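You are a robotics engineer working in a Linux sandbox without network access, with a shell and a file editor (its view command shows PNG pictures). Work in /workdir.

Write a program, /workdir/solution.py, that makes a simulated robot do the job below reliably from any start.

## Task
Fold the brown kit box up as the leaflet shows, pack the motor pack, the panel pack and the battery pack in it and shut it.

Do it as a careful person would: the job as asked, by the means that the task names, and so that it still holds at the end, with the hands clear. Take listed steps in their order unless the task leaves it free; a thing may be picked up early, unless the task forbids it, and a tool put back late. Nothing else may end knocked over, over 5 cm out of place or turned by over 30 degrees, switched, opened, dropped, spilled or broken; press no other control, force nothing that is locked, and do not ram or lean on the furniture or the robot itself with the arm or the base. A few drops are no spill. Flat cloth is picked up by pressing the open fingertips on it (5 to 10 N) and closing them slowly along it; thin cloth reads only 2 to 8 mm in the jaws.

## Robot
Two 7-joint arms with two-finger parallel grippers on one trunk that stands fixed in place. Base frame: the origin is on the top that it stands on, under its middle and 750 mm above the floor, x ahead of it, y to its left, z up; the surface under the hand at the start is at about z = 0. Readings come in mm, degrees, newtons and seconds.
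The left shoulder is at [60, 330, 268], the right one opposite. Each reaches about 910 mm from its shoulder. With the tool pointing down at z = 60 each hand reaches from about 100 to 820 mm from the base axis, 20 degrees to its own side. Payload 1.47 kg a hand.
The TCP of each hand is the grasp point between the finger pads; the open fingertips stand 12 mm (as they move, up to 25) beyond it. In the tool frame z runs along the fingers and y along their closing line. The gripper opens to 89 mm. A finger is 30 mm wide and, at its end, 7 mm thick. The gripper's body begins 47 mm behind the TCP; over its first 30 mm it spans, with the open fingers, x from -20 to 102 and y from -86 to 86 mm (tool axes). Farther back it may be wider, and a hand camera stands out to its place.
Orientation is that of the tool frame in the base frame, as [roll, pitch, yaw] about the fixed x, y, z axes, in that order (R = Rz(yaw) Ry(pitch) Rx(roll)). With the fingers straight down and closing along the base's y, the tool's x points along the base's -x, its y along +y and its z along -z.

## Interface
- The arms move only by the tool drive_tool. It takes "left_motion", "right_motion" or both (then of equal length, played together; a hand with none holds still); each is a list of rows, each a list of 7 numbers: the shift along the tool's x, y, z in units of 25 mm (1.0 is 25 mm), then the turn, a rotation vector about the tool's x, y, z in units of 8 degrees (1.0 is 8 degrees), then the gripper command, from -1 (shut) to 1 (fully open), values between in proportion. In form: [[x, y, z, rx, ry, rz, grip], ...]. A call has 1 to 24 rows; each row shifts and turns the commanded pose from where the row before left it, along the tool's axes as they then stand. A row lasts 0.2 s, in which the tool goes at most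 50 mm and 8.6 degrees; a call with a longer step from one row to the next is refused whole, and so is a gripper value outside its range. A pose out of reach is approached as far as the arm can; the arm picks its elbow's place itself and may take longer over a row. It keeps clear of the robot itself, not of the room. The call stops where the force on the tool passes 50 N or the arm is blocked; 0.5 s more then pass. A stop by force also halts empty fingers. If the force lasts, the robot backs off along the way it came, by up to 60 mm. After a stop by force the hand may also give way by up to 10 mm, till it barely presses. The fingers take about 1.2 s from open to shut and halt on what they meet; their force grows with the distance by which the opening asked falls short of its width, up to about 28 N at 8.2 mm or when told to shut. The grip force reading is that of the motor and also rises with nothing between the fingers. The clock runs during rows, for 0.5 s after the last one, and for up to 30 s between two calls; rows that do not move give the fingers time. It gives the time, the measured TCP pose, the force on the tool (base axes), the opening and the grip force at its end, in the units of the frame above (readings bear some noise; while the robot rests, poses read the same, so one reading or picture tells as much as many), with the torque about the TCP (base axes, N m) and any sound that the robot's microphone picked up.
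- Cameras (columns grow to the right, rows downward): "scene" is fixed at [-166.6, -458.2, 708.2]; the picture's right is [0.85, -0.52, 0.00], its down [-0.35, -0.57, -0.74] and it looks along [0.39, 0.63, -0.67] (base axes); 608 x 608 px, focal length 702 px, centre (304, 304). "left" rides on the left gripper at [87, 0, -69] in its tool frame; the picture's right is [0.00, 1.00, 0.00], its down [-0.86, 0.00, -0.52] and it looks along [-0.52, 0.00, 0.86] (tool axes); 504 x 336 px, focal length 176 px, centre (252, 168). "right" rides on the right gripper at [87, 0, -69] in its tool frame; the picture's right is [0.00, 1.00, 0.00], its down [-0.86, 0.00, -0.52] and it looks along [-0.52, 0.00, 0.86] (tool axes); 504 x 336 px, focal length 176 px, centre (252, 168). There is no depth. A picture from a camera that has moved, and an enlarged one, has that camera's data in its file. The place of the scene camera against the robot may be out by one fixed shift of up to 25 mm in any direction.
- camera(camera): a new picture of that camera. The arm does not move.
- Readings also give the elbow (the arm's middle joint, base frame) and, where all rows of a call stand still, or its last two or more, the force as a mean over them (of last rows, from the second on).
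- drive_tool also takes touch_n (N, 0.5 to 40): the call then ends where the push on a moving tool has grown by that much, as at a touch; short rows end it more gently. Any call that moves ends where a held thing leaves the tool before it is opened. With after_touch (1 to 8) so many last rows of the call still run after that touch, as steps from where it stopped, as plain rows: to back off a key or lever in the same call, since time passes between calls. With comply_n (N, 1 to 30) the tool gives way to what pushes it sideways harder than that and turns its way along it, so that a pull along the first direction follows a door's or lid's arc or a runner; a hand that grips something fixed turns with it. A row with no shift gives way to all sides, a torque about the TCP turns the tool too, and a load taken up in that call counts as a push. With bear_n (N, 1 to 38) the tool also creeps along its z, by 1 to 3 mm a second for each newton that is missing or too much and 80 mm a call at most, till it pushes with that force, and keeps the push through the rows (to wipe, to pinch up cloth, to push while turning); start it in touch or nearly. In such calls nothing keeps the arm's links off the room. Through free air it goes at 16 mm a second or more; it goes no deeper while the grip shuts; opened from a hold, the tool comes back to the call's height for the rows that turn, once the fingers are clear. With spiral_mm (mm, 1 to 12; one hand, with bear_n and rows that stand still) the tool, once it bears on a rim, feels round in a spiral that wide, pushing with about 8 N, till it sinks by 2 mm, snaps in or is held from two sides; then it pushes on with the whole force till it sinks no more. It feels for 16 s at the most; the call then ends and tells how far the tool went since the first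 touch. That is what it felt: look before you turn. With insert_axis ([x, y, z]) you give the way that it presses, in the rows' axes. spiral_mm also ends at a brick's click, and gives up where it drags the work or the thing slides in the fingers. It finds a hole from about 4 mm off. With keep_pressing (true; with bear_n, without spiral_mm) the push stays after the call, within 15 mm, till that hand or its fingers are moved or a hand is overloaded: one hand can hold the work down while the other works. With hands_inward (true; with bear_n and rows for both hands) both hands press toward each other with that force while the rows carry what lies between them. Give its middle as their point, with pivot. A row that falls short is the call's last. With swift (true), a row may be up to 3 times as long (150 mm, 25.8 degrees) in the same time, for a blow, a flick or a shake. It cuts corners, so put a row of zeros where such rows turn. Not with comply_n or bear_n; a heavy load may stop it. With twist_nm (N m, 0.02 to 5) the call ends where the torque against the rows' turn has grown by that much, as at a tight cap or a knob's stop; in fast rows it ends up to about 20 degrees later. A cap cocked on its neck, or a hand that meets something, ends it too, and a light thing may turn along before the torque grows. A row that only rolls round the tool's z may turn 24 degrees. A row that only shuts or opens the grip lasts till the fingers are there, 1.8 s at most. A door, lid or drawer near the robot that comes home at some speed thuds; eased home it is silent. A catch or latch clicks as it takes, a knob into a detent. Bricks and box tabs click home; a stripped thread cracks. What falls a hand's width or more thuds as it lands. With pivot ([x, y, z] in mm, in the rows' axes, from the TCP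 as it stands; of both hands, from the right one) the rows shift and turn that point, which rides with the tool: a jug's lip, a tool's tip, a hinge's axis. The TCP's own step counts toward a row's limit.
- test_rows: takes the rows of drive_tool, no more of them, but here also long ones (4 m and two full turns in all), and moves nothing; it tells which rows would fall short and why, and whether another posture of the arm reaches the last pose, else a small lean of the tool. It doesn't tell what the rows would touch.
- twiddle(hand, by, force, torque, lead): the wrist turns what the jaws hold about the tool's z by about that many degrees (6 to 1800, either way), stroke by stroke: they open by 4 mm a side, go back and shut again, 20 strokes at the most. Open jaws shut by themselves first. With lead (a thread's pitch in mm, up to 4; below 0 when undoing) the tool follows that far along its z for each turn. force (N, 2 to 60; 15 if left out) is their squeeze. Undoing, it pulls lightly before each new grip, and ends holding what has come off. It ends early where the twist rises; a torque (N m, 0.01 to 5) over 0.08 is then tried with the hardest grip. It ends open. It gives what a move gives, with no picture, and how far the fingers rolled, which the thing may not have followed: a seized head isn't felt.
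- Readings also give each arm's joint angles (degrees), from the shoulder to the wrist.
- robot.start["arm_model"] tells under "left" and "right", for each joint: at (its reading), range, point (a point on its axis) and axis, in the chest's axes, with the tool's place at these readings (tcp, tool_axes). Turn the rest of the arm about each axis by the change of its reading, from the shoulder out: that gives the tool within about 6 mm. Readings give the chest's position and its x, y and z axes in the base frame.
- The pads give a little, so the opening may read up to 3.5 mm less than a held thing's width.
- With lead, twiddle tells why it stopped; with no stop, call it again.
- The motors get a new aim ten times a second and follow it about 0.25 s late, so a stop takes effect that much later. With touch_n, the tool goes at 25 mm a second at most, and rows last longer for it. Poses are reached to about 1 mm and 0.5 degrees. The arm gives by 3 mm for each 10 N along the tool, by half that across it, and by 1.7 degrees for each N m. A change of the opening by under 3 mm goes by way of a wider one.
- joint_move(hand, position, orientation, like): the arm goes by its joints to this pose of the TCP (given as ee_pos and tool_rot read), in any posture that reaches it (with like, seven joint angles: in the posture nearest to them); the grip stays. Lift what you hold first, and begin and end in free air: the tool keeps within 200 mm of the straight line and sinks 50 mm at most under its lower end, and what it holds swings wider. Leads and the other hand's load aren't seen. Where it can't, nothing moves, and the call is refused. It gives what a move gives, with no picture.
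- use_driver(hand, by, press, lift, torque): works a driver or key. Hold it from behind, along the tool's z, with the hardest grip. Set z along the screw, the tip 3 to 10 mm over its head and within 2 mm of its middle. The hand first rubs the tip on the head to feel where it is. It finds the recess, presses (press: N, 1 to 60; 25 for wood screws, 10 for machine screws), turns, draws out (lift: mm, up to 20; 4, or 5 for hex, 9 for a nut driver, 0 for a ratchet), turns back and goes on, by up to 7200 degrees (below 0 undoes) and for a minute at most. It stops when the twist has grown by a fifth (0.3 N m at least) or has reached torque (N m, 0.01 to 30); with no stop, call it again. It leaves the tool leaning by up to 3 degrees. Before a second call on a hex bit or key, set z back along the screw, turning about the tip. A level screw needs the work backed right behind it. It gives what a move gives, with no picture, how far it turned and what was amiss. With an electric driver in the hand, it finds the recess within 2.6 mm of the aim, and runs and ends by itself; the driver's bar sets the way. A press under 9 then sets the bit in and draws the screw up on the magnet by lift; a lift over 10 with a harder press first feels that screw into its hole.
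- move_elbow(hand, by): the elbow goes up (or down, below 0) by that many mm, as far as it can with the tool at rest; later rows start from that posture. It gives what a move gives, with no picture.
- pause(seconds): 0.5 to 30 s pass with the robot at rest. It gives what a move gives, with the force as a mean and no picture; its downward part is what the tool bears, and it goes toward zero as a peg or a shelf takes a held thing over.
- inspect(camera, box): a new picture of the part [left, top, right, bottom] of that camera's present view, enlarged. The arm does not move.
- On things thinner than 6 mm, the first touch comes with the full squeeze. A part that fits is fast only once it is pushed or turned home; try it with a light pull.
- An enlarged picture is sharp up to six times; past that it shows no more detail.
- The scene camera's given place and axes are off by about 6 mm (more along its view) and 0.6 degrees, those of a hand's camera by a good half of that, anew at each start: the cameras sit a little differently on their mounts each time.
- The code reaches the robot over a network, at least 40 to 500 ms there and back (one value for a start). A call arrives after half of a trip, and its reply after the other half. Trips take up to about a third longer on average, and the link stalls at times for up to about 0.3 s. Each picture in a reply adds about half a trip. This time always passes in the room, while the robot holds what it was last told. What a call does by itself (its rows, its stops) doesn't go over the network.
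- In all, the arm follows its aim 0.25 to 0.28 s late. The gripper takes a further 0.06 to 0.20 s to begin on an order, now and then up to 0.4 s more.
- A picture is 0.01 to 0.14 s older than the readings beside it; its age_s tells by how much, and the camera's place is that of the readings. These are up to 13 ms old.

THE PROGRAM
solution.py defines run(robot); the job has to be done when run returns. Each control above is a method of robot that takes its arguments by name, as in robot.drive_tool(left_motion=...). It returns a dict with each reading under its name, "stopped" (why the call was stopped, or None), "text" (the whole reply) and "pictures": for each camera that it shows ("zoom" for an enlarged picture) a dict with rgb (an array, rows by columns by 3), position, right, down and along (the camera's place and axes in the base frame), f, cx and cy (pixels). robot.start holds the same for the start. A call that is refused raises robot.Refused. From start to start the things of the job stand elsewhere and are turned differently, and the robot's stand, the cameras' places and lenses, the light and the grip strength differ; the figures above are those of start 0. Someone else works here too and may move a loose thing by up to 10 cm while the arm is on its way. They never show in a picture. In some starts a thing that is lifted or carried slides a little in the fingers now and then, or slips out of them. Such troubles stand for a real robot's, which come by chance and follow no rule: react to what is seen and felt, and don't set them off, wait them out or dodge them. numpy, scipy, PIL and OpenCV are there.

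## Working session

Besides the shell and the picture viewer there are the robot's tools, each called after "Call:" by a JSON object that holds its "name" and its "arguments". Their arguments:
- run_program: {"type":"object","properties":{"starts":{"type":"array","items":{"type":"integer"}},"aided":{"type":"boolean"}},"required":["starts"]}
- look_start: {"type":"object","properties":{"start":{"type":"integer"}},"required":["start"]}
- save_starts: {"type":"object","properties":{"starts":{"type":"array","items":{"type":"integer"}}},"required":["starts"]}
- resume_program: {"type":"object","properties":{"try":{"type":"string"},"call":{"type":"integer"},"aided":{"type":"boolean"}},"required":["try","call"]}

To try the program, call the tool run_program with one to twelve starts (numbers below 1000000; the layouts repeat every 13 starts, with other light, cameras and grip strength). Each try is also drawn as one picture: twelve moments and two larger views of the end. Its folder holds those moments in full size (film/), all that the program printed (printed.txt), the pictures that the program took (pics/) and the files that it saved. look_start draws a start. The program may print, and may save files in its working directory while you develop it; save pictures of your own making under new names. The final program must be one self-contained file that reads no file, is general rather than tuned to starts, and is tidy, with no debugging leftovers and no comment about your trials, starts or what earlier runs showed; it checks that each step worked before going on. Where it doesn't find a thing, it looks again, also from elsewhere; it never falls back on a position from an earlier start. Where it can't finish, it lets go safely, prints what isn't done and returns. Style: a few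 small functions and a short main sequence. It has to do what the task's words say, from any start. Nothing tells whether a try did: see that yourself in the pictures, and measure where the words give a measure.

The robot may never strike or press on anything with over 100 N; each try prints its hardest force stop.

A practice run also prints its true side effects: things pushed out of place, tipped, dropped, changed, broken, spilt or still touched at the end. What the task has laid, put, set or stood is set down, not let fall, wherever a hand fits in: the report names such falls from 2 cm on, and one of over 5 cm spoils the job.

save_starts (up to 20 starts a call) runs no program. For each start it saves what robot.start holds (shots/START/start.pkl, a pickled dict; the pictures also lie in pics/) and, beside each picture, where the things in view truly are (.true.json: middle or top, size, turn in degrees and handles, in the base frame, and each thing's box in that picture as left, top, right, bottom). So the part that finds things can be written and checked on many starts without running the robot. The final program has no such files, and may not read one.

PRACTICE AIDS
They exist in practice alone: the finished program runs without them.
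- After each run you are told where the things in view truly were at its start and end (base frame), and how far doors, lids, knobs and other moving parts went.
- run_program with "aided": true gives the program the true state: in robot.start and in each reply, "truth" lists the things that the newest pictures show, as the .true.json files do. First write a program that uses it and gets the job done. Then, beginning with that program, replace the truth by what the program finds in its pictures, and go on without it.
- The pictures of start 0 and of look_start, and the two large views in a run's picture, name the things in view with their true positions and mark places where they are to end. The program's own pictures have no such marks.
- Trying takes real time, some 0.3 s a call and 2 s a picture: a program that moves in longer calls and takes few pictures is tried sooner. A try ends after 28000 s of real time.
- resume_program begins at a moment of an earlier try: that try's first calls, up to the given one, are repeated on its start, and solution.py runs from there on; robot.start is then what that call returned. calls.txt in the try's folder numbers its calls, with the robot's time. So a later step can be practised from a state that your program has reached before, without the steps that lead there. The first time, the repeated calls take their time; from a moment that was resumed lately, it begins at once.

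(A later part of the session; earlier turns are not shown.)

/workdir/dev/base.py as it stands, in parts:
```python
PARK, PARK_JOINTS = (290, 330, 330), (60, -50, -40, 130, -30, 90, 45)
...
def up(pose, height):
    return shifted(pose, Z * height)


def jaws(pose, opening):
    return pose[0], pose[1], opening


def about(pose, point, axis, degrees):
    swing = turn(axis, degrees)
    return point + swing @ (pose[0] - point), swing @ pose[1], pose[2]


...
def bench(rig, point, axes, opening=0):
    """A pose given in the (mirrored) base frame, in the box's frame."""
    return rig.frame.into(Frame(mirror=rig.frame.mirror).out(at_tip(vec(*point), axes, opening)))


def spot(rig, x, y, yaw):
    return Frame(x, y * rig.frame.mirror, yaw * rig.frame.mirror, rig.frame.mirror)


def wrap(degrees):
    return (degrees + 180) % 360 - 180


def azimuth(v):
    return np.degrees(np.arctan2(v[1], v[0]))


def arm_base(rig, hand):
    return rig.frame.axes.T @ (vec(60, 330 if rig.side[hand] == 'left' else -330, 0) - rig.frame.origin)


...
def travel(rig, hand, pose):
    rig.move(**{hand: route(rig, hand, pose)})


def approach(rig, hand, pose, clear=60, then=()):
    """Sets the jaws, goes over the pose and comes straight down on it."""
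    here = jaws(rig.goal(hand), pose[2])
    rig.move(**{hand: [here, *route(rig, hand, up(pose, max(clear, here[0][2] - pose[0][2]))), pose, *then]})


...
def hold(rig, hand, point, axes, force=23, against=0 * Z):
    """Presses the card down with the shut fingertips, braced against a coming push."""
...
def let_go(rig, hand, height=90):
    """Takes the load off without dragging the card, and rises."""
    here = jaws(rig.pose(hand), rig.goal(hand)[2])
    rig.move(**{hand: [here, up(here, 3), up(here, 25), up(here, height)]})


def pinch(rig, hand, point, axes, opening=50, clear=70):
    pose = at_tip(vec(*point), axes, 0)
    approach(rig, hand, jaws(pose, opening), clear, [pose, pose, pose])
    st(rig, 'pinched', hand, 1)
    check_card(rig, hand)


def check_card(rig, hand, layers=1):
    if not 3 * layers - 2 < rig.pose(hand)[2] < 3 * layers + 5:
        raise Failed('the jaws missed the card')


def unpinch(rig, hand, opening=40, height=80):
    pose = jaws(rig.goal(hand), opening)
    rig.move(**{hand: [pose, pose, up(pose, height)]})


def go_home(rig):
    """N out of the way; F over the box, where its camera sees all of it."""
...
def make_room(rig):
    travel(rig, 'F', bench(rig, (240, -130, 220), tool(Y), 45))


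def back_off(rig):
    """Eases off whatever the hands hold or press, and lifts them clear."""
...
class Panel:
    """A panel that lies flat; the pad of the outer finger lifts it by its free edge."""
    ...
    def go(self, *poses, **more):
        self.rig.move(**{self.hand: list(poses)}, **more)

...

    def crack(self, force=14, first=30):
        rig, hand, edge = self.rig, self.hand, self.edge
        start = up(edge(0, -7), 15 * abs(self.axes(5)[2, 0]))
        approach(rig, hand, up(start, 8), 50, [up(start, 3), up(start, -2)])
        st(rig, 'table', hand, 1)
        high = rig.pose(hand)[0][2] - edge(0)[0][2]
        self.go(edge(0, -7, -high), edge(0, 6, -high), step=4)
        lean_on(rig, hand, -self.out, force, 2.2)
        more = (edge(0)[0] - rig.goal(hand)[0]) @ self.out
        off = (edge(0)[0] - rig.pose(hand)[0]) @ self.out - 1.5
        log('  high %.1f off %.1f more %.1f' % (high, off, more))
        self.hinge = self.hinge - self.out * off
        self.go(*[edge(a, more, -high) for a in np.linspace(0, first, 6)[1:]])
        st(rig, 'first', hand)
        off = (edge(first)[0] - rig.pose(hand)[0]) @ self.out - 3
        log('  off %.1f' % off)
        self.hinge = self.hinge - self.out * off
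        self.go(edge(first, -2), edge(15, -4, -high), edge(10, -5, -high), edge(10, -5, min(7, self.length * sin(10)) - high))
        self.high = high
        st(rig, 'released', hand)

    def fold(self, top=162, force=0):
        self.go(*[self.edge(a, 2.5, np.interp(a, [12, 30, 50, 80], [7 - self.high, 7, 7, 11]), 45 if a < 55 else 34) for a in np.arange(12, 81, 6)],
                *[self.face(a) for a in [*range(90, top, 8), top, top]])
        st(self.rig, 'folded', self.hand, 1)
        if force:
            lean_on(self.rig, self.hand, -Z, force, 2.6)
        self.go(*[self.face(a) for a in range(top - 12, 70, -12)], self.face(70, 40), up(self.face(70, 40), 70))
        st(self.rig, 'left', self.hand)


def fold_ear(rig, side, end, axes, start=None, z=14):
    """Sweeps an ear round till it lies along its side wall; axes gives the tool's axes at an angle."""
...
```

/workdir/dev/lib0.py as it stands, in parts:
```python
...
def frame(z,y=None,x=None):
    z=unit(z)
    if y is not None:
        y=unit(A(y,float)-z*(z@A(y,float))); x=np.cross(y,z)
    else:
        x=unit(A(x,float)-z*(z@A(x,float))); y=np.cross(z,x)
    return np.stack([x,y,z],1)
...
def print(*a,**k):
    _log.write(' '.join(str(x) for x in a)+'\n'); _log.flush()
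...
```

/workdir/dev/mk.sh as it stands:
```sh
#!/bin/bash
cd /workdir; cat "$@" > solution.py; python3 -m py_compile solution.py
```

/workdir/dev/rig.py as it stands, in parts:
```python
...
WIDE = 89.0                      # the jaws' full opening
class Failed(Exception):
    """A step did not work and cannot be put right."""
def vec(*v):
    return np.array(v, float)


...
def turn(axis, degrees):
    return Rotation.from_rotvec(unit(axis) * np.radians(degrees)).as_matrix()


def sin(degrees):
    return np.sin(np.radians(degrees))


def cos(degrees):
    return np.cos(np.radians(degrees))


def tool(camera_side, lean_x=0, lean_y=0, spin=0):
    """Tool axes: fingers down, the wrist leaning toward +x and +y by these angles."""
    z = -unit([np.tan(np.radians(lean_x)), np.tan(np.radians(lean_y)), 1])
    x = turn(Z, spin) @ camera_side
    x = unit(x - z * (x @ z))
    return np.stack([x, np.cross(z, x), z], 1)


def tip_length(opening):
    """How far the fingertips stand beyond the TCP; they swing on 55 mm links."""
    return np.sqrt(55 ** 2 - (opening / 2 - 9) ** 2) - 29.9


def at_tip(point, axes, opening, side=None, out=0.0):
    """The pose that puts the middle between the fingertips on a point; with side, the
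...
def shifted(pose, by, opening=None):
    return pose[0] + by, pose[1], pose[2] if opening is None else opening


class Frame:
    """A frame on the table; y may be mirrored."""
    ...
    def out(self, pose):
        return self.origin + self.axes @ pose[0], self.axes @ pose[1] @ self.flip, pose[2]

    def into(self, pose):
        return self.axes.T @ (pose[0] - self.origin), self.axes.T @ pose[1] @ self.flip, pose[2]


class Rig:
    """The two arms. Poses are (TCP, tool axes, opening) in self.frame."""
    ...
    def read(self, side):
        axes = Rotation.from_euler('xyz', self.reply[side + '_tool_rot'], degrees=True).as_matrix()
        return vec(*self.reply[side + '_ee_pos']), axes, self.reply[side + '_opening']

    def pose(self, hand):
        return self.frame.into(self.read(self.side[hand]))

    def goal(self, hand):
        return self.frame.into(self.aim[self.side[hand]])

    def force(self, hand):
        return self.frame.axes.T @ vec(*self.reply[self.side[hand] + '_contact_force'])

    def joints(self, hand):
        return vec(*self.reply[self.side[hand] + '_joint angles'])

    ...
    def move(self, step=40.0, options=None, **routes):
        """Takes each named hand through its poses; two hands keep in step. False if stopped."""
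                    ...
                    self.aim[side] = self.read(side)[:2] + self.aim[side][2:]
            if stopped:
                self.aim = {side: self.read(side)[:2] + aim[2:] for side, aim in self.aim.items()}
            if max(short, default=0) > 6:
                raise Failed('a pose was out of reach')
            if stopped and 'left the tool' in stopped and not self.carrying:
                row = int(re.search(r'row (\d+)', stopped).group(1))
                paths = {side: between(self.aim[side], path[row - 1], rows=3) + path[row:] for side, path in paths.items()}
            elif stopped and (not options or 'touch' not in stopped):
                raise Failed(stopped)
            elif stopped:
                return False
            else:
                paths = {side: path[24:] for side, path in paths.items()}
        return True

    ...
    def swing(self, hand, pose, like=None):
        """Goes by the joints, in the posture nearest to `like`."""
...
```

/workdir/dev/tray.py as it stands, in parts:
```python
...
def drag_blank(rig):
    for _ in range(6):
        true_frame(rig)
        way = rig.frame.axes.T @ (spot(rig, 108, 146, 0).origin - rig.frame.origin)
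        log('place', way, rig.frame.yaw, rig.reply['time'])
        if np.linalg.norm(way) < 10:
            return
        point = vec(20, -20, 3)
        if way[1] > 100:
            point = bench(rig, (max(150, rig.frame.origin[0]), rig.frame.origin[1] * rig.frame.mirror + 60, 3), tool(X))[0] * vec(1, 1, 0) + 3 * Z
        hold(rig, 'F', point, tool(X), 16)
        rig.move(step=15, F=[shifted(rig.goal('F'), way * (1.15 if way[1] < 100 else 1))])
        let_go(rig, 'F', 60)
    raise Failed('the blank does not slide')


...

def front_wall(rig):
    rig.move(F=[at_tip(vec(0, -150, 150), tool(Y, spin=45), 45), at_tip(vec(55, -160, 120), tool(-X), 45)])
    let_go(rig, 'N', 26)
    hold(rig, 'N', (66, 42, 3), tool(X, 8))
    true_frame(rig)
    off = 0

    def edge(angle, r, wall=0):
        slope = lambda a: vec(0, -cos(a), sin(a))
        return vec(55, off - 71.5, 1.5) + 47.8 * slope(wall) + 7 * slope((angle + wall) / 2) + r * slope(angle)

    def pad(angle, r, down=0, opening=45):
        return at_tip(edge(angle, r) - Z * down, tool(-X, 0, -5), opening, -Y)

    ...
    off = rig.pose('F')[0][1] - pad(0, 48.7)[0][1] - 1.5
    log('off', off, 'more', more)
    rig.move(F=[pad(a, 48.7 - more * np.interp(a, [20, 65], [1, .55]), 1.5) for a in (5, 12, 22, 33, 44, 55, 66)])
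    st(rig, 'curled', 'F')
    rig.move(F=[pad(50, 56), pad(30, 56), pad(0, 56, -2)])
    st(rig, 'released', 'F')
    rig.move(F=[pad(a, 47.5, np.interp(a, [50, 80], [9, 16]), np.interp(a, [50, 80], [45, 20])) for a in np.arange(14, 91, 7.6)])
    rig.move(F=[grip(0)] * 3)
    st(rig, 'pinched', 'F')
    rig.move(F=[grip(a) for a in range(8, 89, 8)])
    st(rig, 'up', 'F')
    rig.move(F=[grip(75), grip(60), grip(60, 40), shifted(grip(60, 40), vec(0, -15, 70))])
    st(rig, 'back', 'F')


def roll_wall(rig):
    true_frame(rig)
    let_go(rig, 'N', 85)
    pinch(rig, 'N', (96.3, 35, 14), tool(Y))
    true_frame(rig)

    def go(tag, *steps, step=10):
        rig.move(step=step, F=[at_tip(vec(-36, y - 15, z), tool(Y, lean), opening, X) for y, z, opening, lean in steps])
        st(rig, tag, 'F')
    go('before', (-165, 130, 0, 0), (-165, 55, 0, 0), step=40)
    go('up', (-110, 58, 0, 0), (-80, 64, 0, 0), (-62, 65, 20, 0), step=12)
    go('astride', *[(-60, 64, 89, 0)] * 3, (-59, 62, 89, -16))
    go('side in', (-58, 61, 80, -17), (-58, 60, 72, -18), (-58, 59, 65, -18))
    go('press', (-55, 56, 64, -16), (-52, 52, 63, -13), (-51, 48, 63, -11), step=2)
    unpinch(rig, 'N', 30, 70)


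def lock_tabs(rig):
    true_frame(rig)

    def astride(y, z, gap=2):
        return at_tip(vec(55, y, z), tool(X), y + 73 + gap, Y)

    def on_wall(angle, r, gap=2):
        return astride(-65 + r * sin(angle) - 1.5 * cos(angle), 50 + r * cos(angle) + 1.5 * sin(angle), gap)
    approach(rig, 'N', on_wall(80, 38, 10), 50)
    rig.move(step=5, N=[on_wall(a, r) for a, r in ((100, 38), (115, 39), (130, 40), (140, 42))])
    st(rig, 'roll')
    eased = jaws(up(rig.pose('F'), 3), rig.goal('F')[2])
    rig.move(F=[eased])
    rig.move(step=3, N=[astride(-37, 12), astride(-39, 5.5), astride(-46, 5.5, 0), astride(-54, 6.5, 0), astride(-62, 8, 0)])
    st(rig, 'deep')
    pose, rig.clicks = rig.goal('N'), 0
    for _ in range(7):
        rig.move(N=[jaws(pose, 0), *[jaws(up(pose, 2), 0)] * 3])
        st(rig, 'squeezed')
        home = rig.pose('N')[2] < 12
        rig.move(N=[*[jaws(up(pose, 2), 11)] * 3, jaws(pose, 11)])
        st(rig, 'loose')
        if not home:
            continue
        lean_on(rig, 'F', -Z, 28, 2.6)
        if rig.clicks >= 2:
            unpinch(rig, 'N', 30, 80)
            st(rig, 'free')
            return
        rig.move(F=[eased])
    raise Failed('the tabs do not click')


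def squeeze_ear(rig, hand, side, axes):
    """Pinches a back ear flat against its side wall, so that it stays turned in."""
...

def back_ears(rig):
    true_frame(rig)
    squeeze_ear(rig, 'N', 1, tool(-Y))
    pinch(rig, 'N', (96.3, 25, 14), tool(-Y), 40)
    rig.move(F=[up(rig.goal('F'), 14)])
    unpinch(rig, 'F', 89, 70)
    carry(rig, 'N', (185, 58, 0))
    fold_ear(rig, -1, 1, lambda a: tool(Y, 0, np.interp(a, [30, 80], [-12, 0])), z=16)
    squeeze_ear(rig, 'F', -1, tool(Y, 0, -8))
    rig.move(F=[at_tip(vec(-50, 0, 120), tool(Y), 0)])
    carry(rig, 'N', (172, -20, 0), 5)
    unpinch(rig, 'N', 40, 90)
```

```bash
cd /workdir; sed -i "s/'touch' not in stopped/'as was asked' not in stopped/" dev/rig.py
python3 - <<'E'
s=open('dev/base.py').read()
s=s.replace('''    def crack(self, force=14, first=30):
        rig, hand, edge = self.rig, self.hand, self.edge
        start = up(edge(0, -7), 15 * abs(self.axes(5)[2, 0]))''','''    def crack(self, force=14, first=30):
        """Lifts the edge by friction till the crease gives and the panel stays off the table."""
        rig, hand, edge = self.rig, self.hand, self.edge
        start = up(edge(0, -9), 15 * abs(self.axes(5)[2, 0]))''')
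s=s.replace("self.go(edge(0, -7, -high), edge(0, 6, -high), step=4)","self.go(edge(0, -9, -high), edge(0, 6, -high), step=4)")
s=s.replace('''        st(rig, 'first', hand)
''','''        st(rig, 'first', hand)
        if rig.force(hand) @ self.out < 4:
            raise Failed('the edge slipped off the pad')
''')
s=s.replace('''    def fold(self, top=162, force=0):
''','''    def fold(self, top=162, force=0):
        """Folds it well past upright, since it springs back about half the way."""
        self.crack()
''')
open('dev/base.py','w').write(s)

s=open('dev/tray.py').read()
a=s.index('def front_wall')
head='''FLAT, TRAY, EARS, LID, PACKING = (108, 146, 0), (188, 148, 7), (185, 58, 0), (172, -20, 0), (183, 38, 0)


def drag_blank(rig, way):
    """Slides the flat blank with a finger on its floor."""
    point = np.clip(bench(rig, (170, 60, 0), tool(X))[0], (-70, -50, 3), (70, 50, 3))
    hold(rig, 'F', point, tool(Y), 13)
    far = np.linalg.norm(way)
    rig.move(step=8, F=[shifted(rig.goal('F'), way / far * min(1.1 * far + 3, 190))])
    st(rig, 'dragged', 'F')
    let_go(rig, 'F', 60)


def carry(rig, hand, to, tilt):
    """Slides the box by its far side; with tilt, its front is lifted on the way."""
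    if hand == 'F':
        pinch(rig, 'F', (96.3, 0, 14), tool(Y), 60)
    else:
        make_room(rig)
        pinch(rig, 'N', (96.3, 25, 14), tool(-Y), 40)
    here, new = rig.goal(hand), spot(rig, *to)
    raised = about(here, BACK, X, -tilt)
    rig.move(step=15, **{hand: [raised, rig.frame.into(new.out(raised)), rig.frame.into(new.out(here))]})
    rig.frame = new
    st(rig, 'carried', hand, 1)
    unpinch(rig, hand, 40, 90)


def bring(rig, place):
    """Gets the box to the place where the next step has room."""
    for _ in range(6):
        there = spot(rig, *place)
        way = rig.frame.axes.T @ (there.origin - rig.frame.origin)
        flat = rig.angle['far side'] < 45
        log('bring', way, wrap(there.yaw - rig.frame.yaw))
        if np.linalg.norm(way) < 13 and (place == FLAT or abs(wrap(there.yaw - rig.frame.yaw)) < 5):
            return
        if flat:
            attempt(rig, drag_blank, way)
        else:
            attempt(rig, carry, 'F' if rig.angle['near side'] < 45 else 'N', place, 6 if place == LID else 0)
        look_round(rig)
    raise Failed('the box does not slide to its place')


def far_side(rig):
    yaw = wrap(rig.frame.yaw) * rig.frame.mirror
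    point, axes, _ = bench(rig, (44, 112, 120), tool(-X, -6, -10, min(yaw, 0)))
    travel(rig, 'F', bench(rig, (250, 0, 180), tool(Y), 45))
    rig.swing('N', bench(rig, (330, 330, 330), tool(-Y)), [0, -20, 0, 120, 0, 70, -90])
    rig.move(N=[bench(rig, (220, 170, 226), tool(-X, spin=45)), (point, axes, 0)])
    hold(rig, 'N', (*(point + axes[:, 2] * tip_length(0))[:2], 3), axes, against=-X)
    if rig.angle['far side'] < 55:
        Panel(rig, 'F', vec(96.3, -10, 1.5), X, 48.7, Y).fold()
        look(rig, 'far side')
    for end, name in ((-1, 'far front ear'), (1, 'far back ear')):
        if rig.angle[name] < 55:
            fold_ear(rig, 1, end, lambda a: tool(Y, 8), [at_tip(vec(139, end * 110, 14), tool(Y, 8), 0)])
    let_go(rig, 'N', 120)
    rig.move(F=[at_tip(vec(130, -130, 160), tool(Y), 45)])
    rig.move(N=[bench(rig, (220, 170, 226), tool(-X, spin=45)), bench(rig, (330, 330, 330), tool(-Y))])


def near_side(rig):
    make_room(rig)
    hold(rig, 'N', (55, 5, 3), tool(X, 10, spin=20), against=X)
    rig.move(F=[at_tip(vec(-30, -150, 130), tool(Y), 45), at_tip(vec(-90, -40, 120), tool(Y), 45)])
    if rig.angle['near side'] < 55:
        Panel(rig, 'F', vec(-96.3, -5, 1.5), -X, 48.7, Y).fold()
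    look(rig, 'near side')
    fold_ear(rig, -1, -1, lambda a: tool(Y, np.interp(a, [60, 110], [-12, 6]), np.interp(a, [25, 45, 65, 80], [20, 10, 2, 0])),
             [at_tip(vec(*p), tool(Y, -12, 20), 0) for p in ((-130, -75, 45), (-122, -78, 14), (-114, -100, 14))])
    let_go(rig, 'N')


'''
t=s[a:]
t=t.replace('''    rig.move(F=[at_tip(vec(0, -150, 150), tool(Y, spin=45), 45), at_tip(vec(55, -160, 120), tool(-X), 45)])
    let_go(rig, 'N', 26)
    hold(rig, 'N', (66, 42, 3), tool(X, 8))
    true_frame(rig)
''','''    travel(rig, 'F', at_tip(vec(55, -160, 120), tool(-X), 45))
    hold(rig, 'N', (66, 42, 3), tool(X, 8), against=Y)
    look(rig)
''')
t=t.replace('''    st(rig, 'pinched', 'F')
    rig.move(F=[grip(a)''','''    st(rig, 'pinched', 'F')
    check_card(rig, 'F')
    rig.move(F=[grip(a)''')
t=t.replace('''    st(rig, 'back', 'F')
''','''    st(rig, 'back', 'F')
    let_go(rig, 'N')
''')
t=t.replace('''    true_frame(rig)
    let_go(rig, 'N', 85)
    pinch(rig, 'N', (96.3, 35, 14), tool(Y))
    true_frame(rig)
''','''    travel(rig, 'F', at_tip(vec(-36, -150, 160), tool(Y), 0))
    pinch(rig, 'N', (96.3, 35, 14), tool(Y))
    look(rig)
''')
t=t.replace('''    unpinch(rig, 'N', 30, 70)


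def lock_tabs(rig):
    true_frame(rig)
''','''    unpinch(rig, 'N', 30, 70)
    lock_tabs(rig)
    unpinch(rig, 'N', 30, 80)
    rig.move(F=[up(rig.goal('F'), 14)])
    unpinch(rig, 'F', 89, 70)


def lock_tabs(rig):
''')
t=t.replace('''    approach(rig, 'N', on_wall(80, 38, 10), 50)
''','''    travel(rig, 'N', up(on_wall(80, 38, 10), 70))
    look(rig)
    approach(rig, 'N', on_wall(80, 38, 10), 50)
''')
t=t.replace('''            unpinch(rig, 'N', 30, 80)
            st(rig, 'free')
''','')
t=t[:t.index('def back_ears')]+'''def back_ears(rig):
    hold(rig, 'F', (-50, -25, 3), tool(Y, 0, -5), 15)
    squeeze_ear(rig, 'N', 1, tool(-Y))
    pinch(rig, 'N', (96.3, 25, 14), tool(-Y), 40)
    let_go(rig, 'F', 110)
    look(rig)
    if rig.angle['near back ear'] < 55:
        fold_ear(rig, -1, 1, lambda a: tool(Y, 0, np.interp(a, [30, 80], [-12, 0])), z=16)
    squeeze_ear(rig, 'F', -1, tool(Y, 0, -8))
    unpinch(rig, 'N', 40, 90)
'''
open('dev/tray.py','w').write(head+t)
E
cat > dev/lid.py <<'E'
def near_wing(rig):
    make_room(rig)
    hold(rig, 'N', (60, 186, 3), tool(X, 8), against=X)
    rig.move(F=[at_tip(vec(-90, 130, 120), tool(Y, 0, -15), 45)])
    Panel(rig, 'F', vec(-92, 190, 1.5), -X, 40, Y, (0, -15)).fold(178, 10)
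    let_go(rig, 'N')


def far_wing(rig):
    hold(rig, 'F', (-55, 186, 3), tool(-X, -5), against=-X)
    Panel(rig, 'N', vec(92, 190, 1.5), X, 40, -Y).fold(178, 10)
    let_go(rig, 'F')


def fold_flap(rig):
    hold(rig, 'F', (40, 132, 3), tool(X, 0, -8), against=-Y)
    Panel(rig, 'N', vec(52, 252.6, 1.5), Y, 39.9, X, (10, 0)).fold(125)
    let_go(rig, 'F')


def slope(angle):
    return vec(0, cos(angle), sin(angle))


def lid_point(angle, r, off=1.5):
    """A point on the lid's outer face; the back wall takes the first 90 degrees."""
    return BACK + 48.2 * slope(min(angle, 90)) + r * slope(angle) + off * slope(angle - 90) + X * 50


def behind_lid(angle):
    down = np.interp(angle, [12, 45, 90], [5, 12, 34])
    return at_tip(lid_point(angle, 132.7) - Z * down, tool(X, np.interp(angle, [50, 80], [10, 0])), 80, Y)


def raise_lid(rig, start):
    approach(rig, 'N', shifted(behind_lid(start), Y * 16), 70)
    st(rig, 'behind', 'N', 1)
    rig.move(step=15, N=[behind_lid(a) for a in range(start, 91, 6)])
    st(rig, 'upright')


def back_wall(rig):
    hold(rig, 'F', (-40, -25, 3), tool(X, 0, -5), 15)
    if rig.angle['back wall'] < 12:
        pinch(rig, 'N', (52, 252.6, 14), tool(X, 10), 56, 60)
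        start = rig.goal('N')

        def at(angle):
            return shifted(about(start, vec(0, 252.6, 1.5), X, max(0, angle - 40) * .6), 180.9 * (slope(angle) - Y))
        rig.move(step=20, N=[at(a) for a in range(5, 66, 5)])
        st(rig, 'lifted', 'N')
        rig.move(N=[at(a) for a in range(60, 19, -8)])
        unpinch(rig, 'N', 80, 60)
        st(rig, 'let go', 'N')
    raise_lid(rig, 12)
    rig.move(N=[shifted(behind_lid(90), -4 * Y)] * 8)
    st(rig, 'held', 'N')
    rig.move(step=20, N=[*[behind_lid(a) for a in range(84, 29, -6)], *[shifted(behind_lid(30), vec(0, 16, z)) for z in (0, 120)]])
    let_go(rig, 'F')


def shut_lid(rig):
    hold(rig, 'F', (-55, -70, 55), tool(X, 0, -17), 12)

    def face(angle, lean=0, opening=80):
        return at_tip(lid_point(angle, 98), tool(X, 0, lean), opening, Y)

    def straddle(angle, flap):
        span = lid_point(angle, 98) - lid_point(angle, 132.7, 0) - 25 * slope(angle + flap) - 1.5 * slope(angle + flap - 90)
        return face(angle, -azimuth(span[1:]), np.linalg.norm(span))
    raise_lid(rig, 30)
    rig.move(step=15, N=[face(a, (a - 90) * .2) for a in range(96, 127, 6)])
    st(rig, 'over', 'NF', 1)
    here = jaws(rig.pose('F'), 0)
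    rig.move(F=[here, up(here, 14), shifted(here, vec(30, -40, 50))])
    travel(rig, 'F', bench(rig, (230, -170, 200), tool(Y), WIDE))
    st(rig, 'F gone', 'N')
    look(rig)
    rig.move(step=15, N=[face(133, 11), face(140, 15), face(140, 17, 68), straddle(140, 55), straddle(140, 55)])
    st(rig, 'astride', 'N')
    for a, f in ((143, 70), (147, 85), (153, 100), (159, 114), (163, 114), (167, 114)):
        rig.move(step=6, N=[straddle(a, f)])
        st(rig, f'{a} {f}', 'N')
    rig.move(step=6, N=[straddle(167, 100), straddle(167, 85), straddle(167, 60), face(168, 6, 56)])
    st(rig, 'released', 'N')
    rig.move(step=4, N=[face(175, 6, 56), face(181, 6, 56)])
    st(rig, 'home', 'N', 1)
    rig.move(step=10, N=[up(rig.goal('N'), 20), up(rig.goal('N'), 100)])


E
cat > dev/packs.py <<'E'
PACKS = {'motor pack': ((62, 40, 28), (-40, -24)), 'panel pack': ((74, 52, 18), (41, -5)), 'battery pack': ((56, 33, 19), (-40, 26))}


def fly(rig, pose):
    """Takes F to a pose; past the front of its own base it goes high and close."""
    def beyond(p):
        return (rig.frame.axes @ (p[0] - arm_base(rig, 'F')))[1] * rig.frame.mirror < 0
    here = jaws(rig.goal('F'), pose[2])
    if beyond(pose) != beyond(here):
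        rig.move(F=[up(here, max(0, 220 - here[0][2]))])
        travel(rig, 'F', jaws(bench(rig, (280, -330, 200), tool(X)), pose[2]))
        travel(rig, 'F', up(pose, max(0, 180 - pose[0][2])))
    travel(rig, 'F', pose)


def grip_for(rig, pack):
    """The pose that grips a pack across its width, leaning so far that the arm has room."""
    away = pack.middle - arm_base(rig, 'F')
    along = pack.along * np.sign(pack.along @ away)
    lean = next((a for a in range(0, 26, 2) if np.hypot(*(away + along * 248 * sin(a))[:2]) > 235), 26)
    low = max(4 + 15 * sin(lean), pack.size[2] - 15)
    point = pack.middle + Z * (low - pack.size[2] / 2)
    return at_tip(point, turn(Z, azimuth(along)) @ tool(X, lean), pack.size[1]), lean, low


def move_pack(rig, name, place):
    pack = search_pack(rig, name)
    for height in (100, 45, 45, 45):
        grip, lean, low = grip_for(rig, pack)
        fly(rig, jaws(up(grip, height), WIDE if height > 50 else pack.size[1] + 26))
        before, pack = pack, find_pack(rig, name)
        if pack is None:
            raise Failed(f'the {name} is gone')
        if height < 50 and np.linalg.norm(pack.middle - before.middle) < 4:
            break
    grip, lean, low = grip_for(rig, pack)
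    log(name, 'lean', lean)
    rig.move(F=[jaws(up(grip, 28), pack.size[1] + 26)])
    if not rig.move(options={'touch_n': 4}, F=[jaws(grip, pack.size[1] + 26)]):
        raise Failed(f'the fingers landed on something beside the {name}')
    rig.move(F=[jaws(grip, 0)] * 3)
    st(rig, 'gripped', 'F', 1)
    if abs(rig.pose('F')[2] - pack.size[1]) > 5:
        raise Failed(f'the jaws missed the {name}')
    there = jaws(at_tip(place + Z * low, tool(X, lean), pack.size[1]), 0)
    rig.carrying = True
    rig.move(F=[up(rig.goal('F'), 66 + low - pack.middle[2] - (low - pack.size[2] / 2))])
    fly(rig, up(there, 66 - place[2]))
    look(rig)
    rig.move(F=[up(there, 14)])
    st(rig, 'over', 'F', 1)
    rig.move(options={'touch_n': 3}, F=[up(there, -4)])
    st(rig, 'down', 'F')
    rig.carrying = False
    unpinch(rig, 'F', pack.size[1] + 7, 110)


def clear_the_way(rig):
    """Sets aside any pack that lies where the box is to go for its lid."""
    for name in PACKS:
        pack = find_pack(rig, name)
        if pack is not None:
            corners = (pack.corners() @ rig.frame.axes.T + rig.frame.origin - spot(rig, *LID).origin) * vec(1, rig.frame.mirror, 1)
            if ((abs(corners[:, 0]) < 108) & (corners[:, 1] > -81)).any():
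                log('in the way', name)
                move_pack(rig, name, free_place(rig))


def pack_box(rig):
    for name, (_, place) in PACKS.items():
        if not packed(rig, name):
            move_pack(rig, name, vec(*place, 3))
            if not packed(rig, name):
                raise Failed(f'the {name} does not lie right')


def packed(rig, name):
    pack = find_pack(rig, name)
    return pack is not None and (abs(pack.corners() - vec(0, 5, 18)) < vec(89, 63, 19)).all()


E
cat > dev/main.py <<'E'
def attempt(rig, action, *arguments):
    """Tries an action; where it goes wrong, the hands back off."""
    try:
        action(rig, *arguments)
        return True
    except (Failed, rig.robot.Refused) as trouble:
        print(f'{action.__name__}: {trouble}')
        log('TROUBLE', action.__name__, trouble); st(rig, 'at', j=1)
        back_off(rig)
        return False


def look_round(rig, *panels):
    go_home(rig)
    look(rig, *panels)


def find_blank(rig):
    rig.move(**{hand: [up(rig.goal(hand), max(1, 350 - rig.goal(hand)[0][2]))] for hand in 'NF'})
    for hand, mirror in (('N', 1), ('F', -1)):
        rig.swing(hand, Frame(mirror=mirror).out(at_tip(vec(*PARK), tool(X), WIDE)), PARK_JOINTS)
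    locate_blank(rig)
    look_round(rig)


def survey(rig):
    """Shows each hand camera the blank from three sides, which tells how it sits on its mount."""
    for hand, point, spins in (('F', (190, 30, 170), (90, 10, -70)), ('N', (250, 210, 190), (70, -10, -90))):
        for spin in spins:
            travel(rig, hand, bench(rig, point, tool(X, spin=spin), WIDE))
            look(rig, only=hand)
        if hand == 'F':
            make_room(rig)


STEPS = (
    (survey, FLAT, {}),
    (far_side, FLAT, {'far side': 55, 'far front ear': 55, 'far back ear': 55}),
    (near_side, TRAY, {'near side': 55, 'near front ear': 55}),
    (front_wall, TRAY, {'front wall': 20}),
    (roll_wall, TRAY, {'front wall': 80, 'inner wall': 80}),
    (back_ears, EARS, {'near back ear': 70}),
    (clear_the_way, EARS, {}),
    (near_wing, LID, {'near wing': 75}),
    (far_wing, LID, {'far wing': 75}),
    (fold_flap, LID, {'flap': 45}),
    (back_wall, LID, {'back wall': 15}),
    (pack_box, PACKING, {}),
    (shut_lid, PACKING, {'back wall': 80, 'lid': 84}),
)


def achieve(rig, step, place, least):
    """Does a step, and again if the panels it folds do not stand at their least angles."""
    for _ in range(3):
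        bring(rig, place)
        went_well = attempt(rig, step)
        look_round(rig, *least)
        if went_well and all(rig.angle[panel] >= angle for panel, angle in least.items()):
            log('====', step.__name__, 'done, calls', rig.robot.n); st(rig, 'state', '')
            return
        log('AGAIN', step.__name__); st(rig, 'state', '')
    raise Failed(f'{step.__name__} did not work')


def run(robot):
    rig, left = Rig(robot), list(STEPS)
    try:
        find_blank(rig)
        while left:
            achieve(rig, *left[0])
            left.pop(0)
    except (Failed, robot.Refused) as trouble:
        back_off(rig)
        print(f'Stopped: {trouble}. Not done:', ', '.join(step.__name__.replace('_', ' ') for step, _, _ in left))
        log('FAILED', trouble); st(rig, 'at', j=1)
E
cat > dev/dbg.py <<'E'
import json
np.set_printoptions(precision=1, suppress=True, linewidth=220)
_log=open('log.txt','w'); _looks=open('looks.jsonl','w')
def log(*a):
    _log.write(' '.join(str(x) for x in a)+'\n'); _log.flush()
_seen={}; _last=['']
def truth(rig):
    T={t['name'].replace('brown kit box ',''):t for t in rig.reply.get('truth',[])}; _seen.update(T); return T
def true_angles(rig,T):
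    m=1 if cos(_seen['brown kit box']['yaw'])>0 else -1; A={}
    for n,t in T.items():
        if 'now' in t:
            w=n.replace('lid wing','wing').replace('lid flap','flap').split()
            if w[0] in('left','right'): w[0]='far' if (w[0]=='right')==(m>0) else 'near'
            A[' '.join(w)]=t['now']
    return A
def angles(rig):
    T=truth(rig); m=rig.frame.mirror
    if 'brown kit box' not in _seen: return ''
    A=true_angles(rig,_seen); old=getattr(rig,'_A',{}); rig._A={**old}
    s=''
    for n,a in sorted(A.items()):
        if abs(a-old.get(n,0))>2.5:
            s+=f" {''.join(x[0] for x in n.split()) if ' ' in n else n}{'g' if 'wing' in n else ''}={a:.0f}"; rig._A[n]=a
    if 'brown kit box' in T:
        t=T['brown kit box']; c=rig.frame.axes.T@(vec(*t['centre'])-rig.frame.origin); dy=wrap(t['yaw']-rig.frame.yaw-(180 if m<0 else 0))
        s+=f" box{np.round(c).astype(int)} {dy*m:.0f}"+(f" t{t['tilt']}" if t['tilt'] else '')
    return s
def st(rig,tag,hands='NF',j=False):
    s=''
    if tag=='state': rig._A={}
    for h in hands:
        p=rig.pose(h); s+=f" {h}{p[0]} e{p[0]-rig.goal(h)[0]} F{np.round(rig.force(h)).astype(int)} o{p[2]:.0f}"
        if j: s+=f" j{np.round(rig.joints(h)).astype(int)}"
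    log(tag,f"{rig.reply['time']:.0f}s",s,angles(rig))
def record(rig,tag,pics,**more):
    import inspect
    truth(rig)
    _looks.write(json.dumps(dict(tag=tag,by=[f.function for f in inspect.stack()[2:7]],time=rig.reply['time'],mirror=rig.frame.mirror,truth=_seen,
        pics={k:[float(v) for v in p['position']] for k,p in pics.items()},**more))+'\n'); _looks.flush()
class Count:
    def __init__(s,r,n=0): s.r=r; s.n=n; s.start=r.start; s.Refused=r.Refused
    def __getattr__(s,k):
        f=getattr(s.r,k)
        def g(**a):
            s.n+=1
            r=f(**a)
            for l in r.get('text','').split('\n') if k not in('camera','inspect','test_rows') else []:
                if l and not l.startswith(('stops so','time','left_','right_','chest','left joints','right joints')) and 'changed by as much' not in l: log('   !',s.n,l.replace('; the commanded pose is now the measured one','')[:200])
            return r
        return g
_init=Rig.__init__
Rig.__init__=lambda s,r:_init(s,Count(r))
E
cat > dev/cheat.py <<'E'
BACK = vec(0, 71.7, 1.5)
def shoot(rig,*cams):
    P={}
    for c in cams:
        r=rig.robot.camera(camera=rig.side.get(c,c)); P.update(r['pictures']); rig.reply={**rig.reply,'truth':r.get('truth',[])}; truth(rig)
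    return P
def true_frame(rig):
    truth(rig); t=_seen['brown kit box']; m=1 if cos(t['yaw'])>0 else -1
    rig.frame=Frame(t['centre'][0],t['centre'][1],wrap(t['yaw']-(180 if m<0 else 0)),m)
    rig.side={'N':'left','F':'right'} if m>0 else {'N':'right','F':'left'}
    rig.angle={**getattr(rig,'angle',{}),**true_angles(rig,_seen)}
def locate_blank(rig):
    import collections
    P=shoot(rig,'scene','N','F'); true_frame(rig); record(rig,'locate',P)
    for n in ('far side','near side','far front ear','near front ear','far back ear','near back ear','front wall','wall top','inner wall','back wall','lid','flap','near wing','far wing'): rig.angle.setdefault(n,0)
def look(rig,*panels,only='NF'):
    P=shoot(rig,*only); true_frame(rig); record(rig,'look',P,panels=panels)
class Pack:
    def __init__(s,middle,along,size): s.middle,s.along,s.size=middle,along,size
    def corners(s): return s.middle+np.array([[a,b,c] for a in(-.5,.5) for b in(-.5,.5) for c in(-.5,.5)])*s.size@np.array([s.along,np.cross(Z,s.along),Z])
def find_pack(rig,name):
    P=shoot(rig,'F'); record(rig,'pack',P,name=name)
    if name not in _seen: return None
    t=_seen[name]; p=Pack(rig.frame.axes.T@(vec(*t['centre'])-rig.frame.origin),rig.frame.axes.T@vec(cos(t['yaw']),sin(t['yaw']),0),vec(*PACKS[name][0]))
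    log(name,p.middle,round(azimuth(p.along)),t['tilt']); return p
def search_pack(rig,name):
    if name=='motor pack':
        fly(rig,bench(rig,(250,-170,220),tool(X,spin=20),WIDE)); find_pack(rig,name)
        if 'pack board' not in _seen or abs(_seen['pack board']['centre'][1])>400:
            fly(rig,bench(rig,(210,-520,220),tool(X,spin=-50),WIDE))
    p=find_pack(rig,name)
    if p is None: raise Failed('unseen')
    return p
def free_place(rig):
    return bench(rig,(258,-325,0),tool(X))[0]*vec(1,1,0)
E
cat > dev/b.sh <<'E'
#!/bin/bash
cd /workdir; dev/mk.sh dev/rig.py dev/dbg.py ${1:-dev/cheat.py} dev/base.py dev/tray.py dev/lid.py dev/packs.py dev/main.py; python3 -c "import os;os.chdir('/tmp');exec(open('/workdir/solution.py').read())"; python3 -m pyflakes solution.py 2>/dev/null | head
E
chmod +x dev/b.sh; dev/b.sh; sed -n '/^def front_wall/,$p' dev/tray.py | head -120
```

```text
def front_wall(rig):
    travel(rig, 'F', at_tip(vec(55, -160, 120), tool(-X), 45))
    hold(rig, 'N', (66, 42, 3), tool(X, 8), against=Y)
    look(rig)
    off = 0

    def edge(angle, r, wall=0):
        slope = lambda a: vec(0, -cos(a), sin(a))
        return vec(55, off - 71.5, 1.5) + 47.8 * slope(wall) + 7 * slope((angle + wall) / 2) + r * slope(angle)

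    def pad(angle, r, down=0, opening=45):
        return at_tip(edge(angle, r) - Z * down, tool(-X, 0, -5), opening, -Y)

    def grip(wall, opening=0):
        return jaws(at_tip(edge(90, 24, wall), tool(-X), 0), opening)
    start = pad(0, 55.7, 1.5)
    rig.move(F=[up(start, 8), up(start, 3), start])
    rig.move(step=4, F=[pad(0, 42.7, 1.5)])
    lean_on(rig, 'F', Y, 13, 2.2)
    more = rig.goal('F')[0][1] - rig.pose('F')[0][1] + 1.5
    off = rig.pose('F')[0][1] - pad(0, 48.7)[0][1] - 1.5
    log('off', off, 'more', more)
    rig.move(F=[pad(a, 48.7 - more * np.interp(a, [20, 65], [1, .55]), 1.5) for a in (5, 12, 22, 33, 44, 55, 66)])
    st(rig, 'curled', 'F')
    rig.move(F=[pad(50, 56), pad(30, 56), pad(0, 56, -2)])
    st(rig, 'released', 'F')
    rig.move(F=[pad(a, 47.5, np.interp(a, [50, 80], [9, 16]), np.interp(a, [50, 80], [45, 20])) for a in np.arange(14, 91, 7.6)])
    rig.move(F=[grip(0)] * 3)
    st(rig, 'pinched', 'F')
    check_card(rig, 'F')
    rig.move(F=[grip(a) for a in range(8, 89, 8)])
    st(rig, 'up', 'F')
    rig.move(F=[grip(75), grip(60), grip(60, 40), shifted(grip(60, 40), vec(0, -15, 70))])
    st(rig, 'back', 'F')
    let_go(rig, 'N')


def roll_wall(rig):
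    travel(rig, 'F', at_tip(vec(-36, -150, 160), tool(Y), 0))
    pinch(rig, 'N', (96.3, 35, 14), tool(Y))
    look(rig)

    def go(tag, *steps, step=10):
        rig.move(step=step, F=[at_tip(vec(-36, y - 15, z), tool(Y, lean), opening, X) for y, z, opening, lean in steps])
        st(rig, tag, 'F')
    go('before', (-165, 130, 0, 0), (-165, 55, 0, 0), step=40)
    go('up', (-110, 58, 0, 0), (-80, 64, 0, 0), (-62, 65, 20, 0), step=12)
    go('astride', *[(-60, 64, 89, 0)] * 3, (-59, 62, 89, -16))
    go('side in', (-58, 61, 80, -17), (-58, 60, 72, -18), (-58, 59, 65, -18))
    go('press', (-55, 56, 64, -16), (-52, 52, 63, -13), (-51, 48, 63, -11), step=2)
    unpinch(rig, 'N', 30, 70)
    lock_tabs(rig)
    unpinch(rig, 'N', 30, 80)
    rig.move(F=[up(rig.goal('F'), 14)])
    unpinch(rig, 'F', 89, 70)


def lock_tabs(rig):

    def astride(y, z, gap=2):
        return at_tip(vec(55, y, z), tool(X), y + 73 + gap, Y)

    def on_wall(angle, r, gap=2):
        return astride(-65 + r * sin(angle) - 1.5 * cos(angle), 50 + r * cos(angle) + 1.5 * sin(angle), gap)
    travel(rig, 'N', up(on_wall(80, 38, 10), 70))
    look(rig)
    approach(rig, 'N', on_wall(80, 38, 10), 50)
    rig.move(step=5, N=[on_wall(a, r) for a, r in ((100, 38), (115, 39), (130, 40), (140, 42))])
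    st(rig, 'roll')
    eased = jaws(up(rig.pose('F'), 3), rig.goal('F')[2])
    rig.move(F=[eased])
    rig.move(step=3, N=[astride(-37, 12), astride(-39, 5.5), astride(-46, 5.5, 0), astride(-54, 6.5, 0), astride(-62, 8, 0)])
    st(rig, 'deep')
    pose, rig.clicks = rig.goal('N'), 0
    for _ in range(7):
        rig.move(N=[jaws(pose, 0), *[jaws(up(pose, 2), 0)] * 3])
        st(rig, 'squeezed')
        home = rig.pose('N')[2] < 12
        rig.move(N=[*[jaws(up(pose, 2), 11)] * 3, jaws(pose, 11)])
        st(rig, 'loose')
        if not home:
            continue
        lean_on(rig, 'F', -Z, 28, 2.6)
        if rig.clicks >= 2:
            return
        rig.move(F=[eased])
    raise Failed('the tabs do not click')


def squeeze_ear(rig, hand, side, axes):
    """Pinches a back ear flat against its side wall, so that it stays turned in."""
    def at(angle, opening):
        point = vec(side * (96.3 - 38 * sin(angle) + 1.5 * cos(angle)), 83.2 + 38 * cos(angle) + 1.5 * sin(angle), 14)
        return at_tip(point, axes, opening, -side * X)
    arc = [at(55, 44), at(75, 44), at(95, 44), at(115, 42), at(135, 34), at(155, 23)]
    shut = at_tip(vec(side * 94, 46, 14), axes, 0)
    approach(rig, hand, arc[0], 55)
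    st(rig, 'behind', hand, 1)
    rig.move(step=10, **{hand: [*arc, shut, shut, shut]})
    st(rig, 'squeezed', hand, 1)
    rig.move(step=10, **{hand: [jaws(shut, 23), *arc[::-1], up(arc[0], 60)]})
    st(rig, 'left', hand)


def back_ears(rig):
    hold(rig, 'F', (-50, -25, 3), tool(Y, 0, -5), 15)
    squeeze_ear(rig, 'N', 1, tool(-Y))
    pinch(rig, 'N', (96.3, 25, 14), tool(-Y), 40)
    let_go(rig, 'F', 110)
    look(rig)
    if rig.angle['near back ear'] < 55:
        fold_ear(rig, -1, 1, lambda a: tool(Y, 0, np.interp(a, [30, 80], [-12, 0])), z=16)
    squeeze_ear(rig, 'F', -1, tool(Y, 0, -8))
    unpinch(rig, 'N', 40, 90)
```

```bash
cd /workdir; sed -i 's/(172, -20, 0), (183, 38, 0)/(172, -20, 0), (186, 43, 0)/' dev/tray.py; sed -i "s/66 + low - pack.middle\[2\] - (low - pack.size\[2\] \/ 2))/66 - pack.middle[2] + pack.size[2] \/ 2)/" dev/packs.py; dev/b.sh
cat > dev/sum.sh <<'E'
#!/bin/bash
cd /workdir; for d in $(ls -d runs/$1*| sort -V); do echo "## $d $(grep '====' $d/log.txt | tail -1)"; grep -B1 -A1 -E 'FAILED|TROUBLE|AGAIN' $d/log.txt | grep -v '^--' | grep -v '^   !' | sed 's/ e\[[^]]*\]//g; s/  */ /g' | cut -c1-${2:-240} | head -${3:-8}; grep -q Traceback $d/printed.txt && tail -4 $d/printed.txt; grep -A1 'shut_lid done' $d/log.txt | tail -1; done; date
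E
sed -i "s#sed 's/ e\\\\\[\[^\]\]\*\\\\\]//g'#sed 's/ e\\\\[[^]]*\\\\]//g; s/  */ /g'#" dev/lg.sh; cat dev/lg.sh
```

```text
#!/bin/bash
# lg.sh run [from-regex] [to-regex] [width]
cd /workdir; d=$(ls -d runs/$1*|head -1); echo "## $d"; grep -v '^keys' $d/log.txt | sed 's/ e\[[^]]*\]//g; s/  */ /g' | sed -n "/${2:-.}/,/${3:-zzzz}/p" | cut -c1-${4:-230}
```

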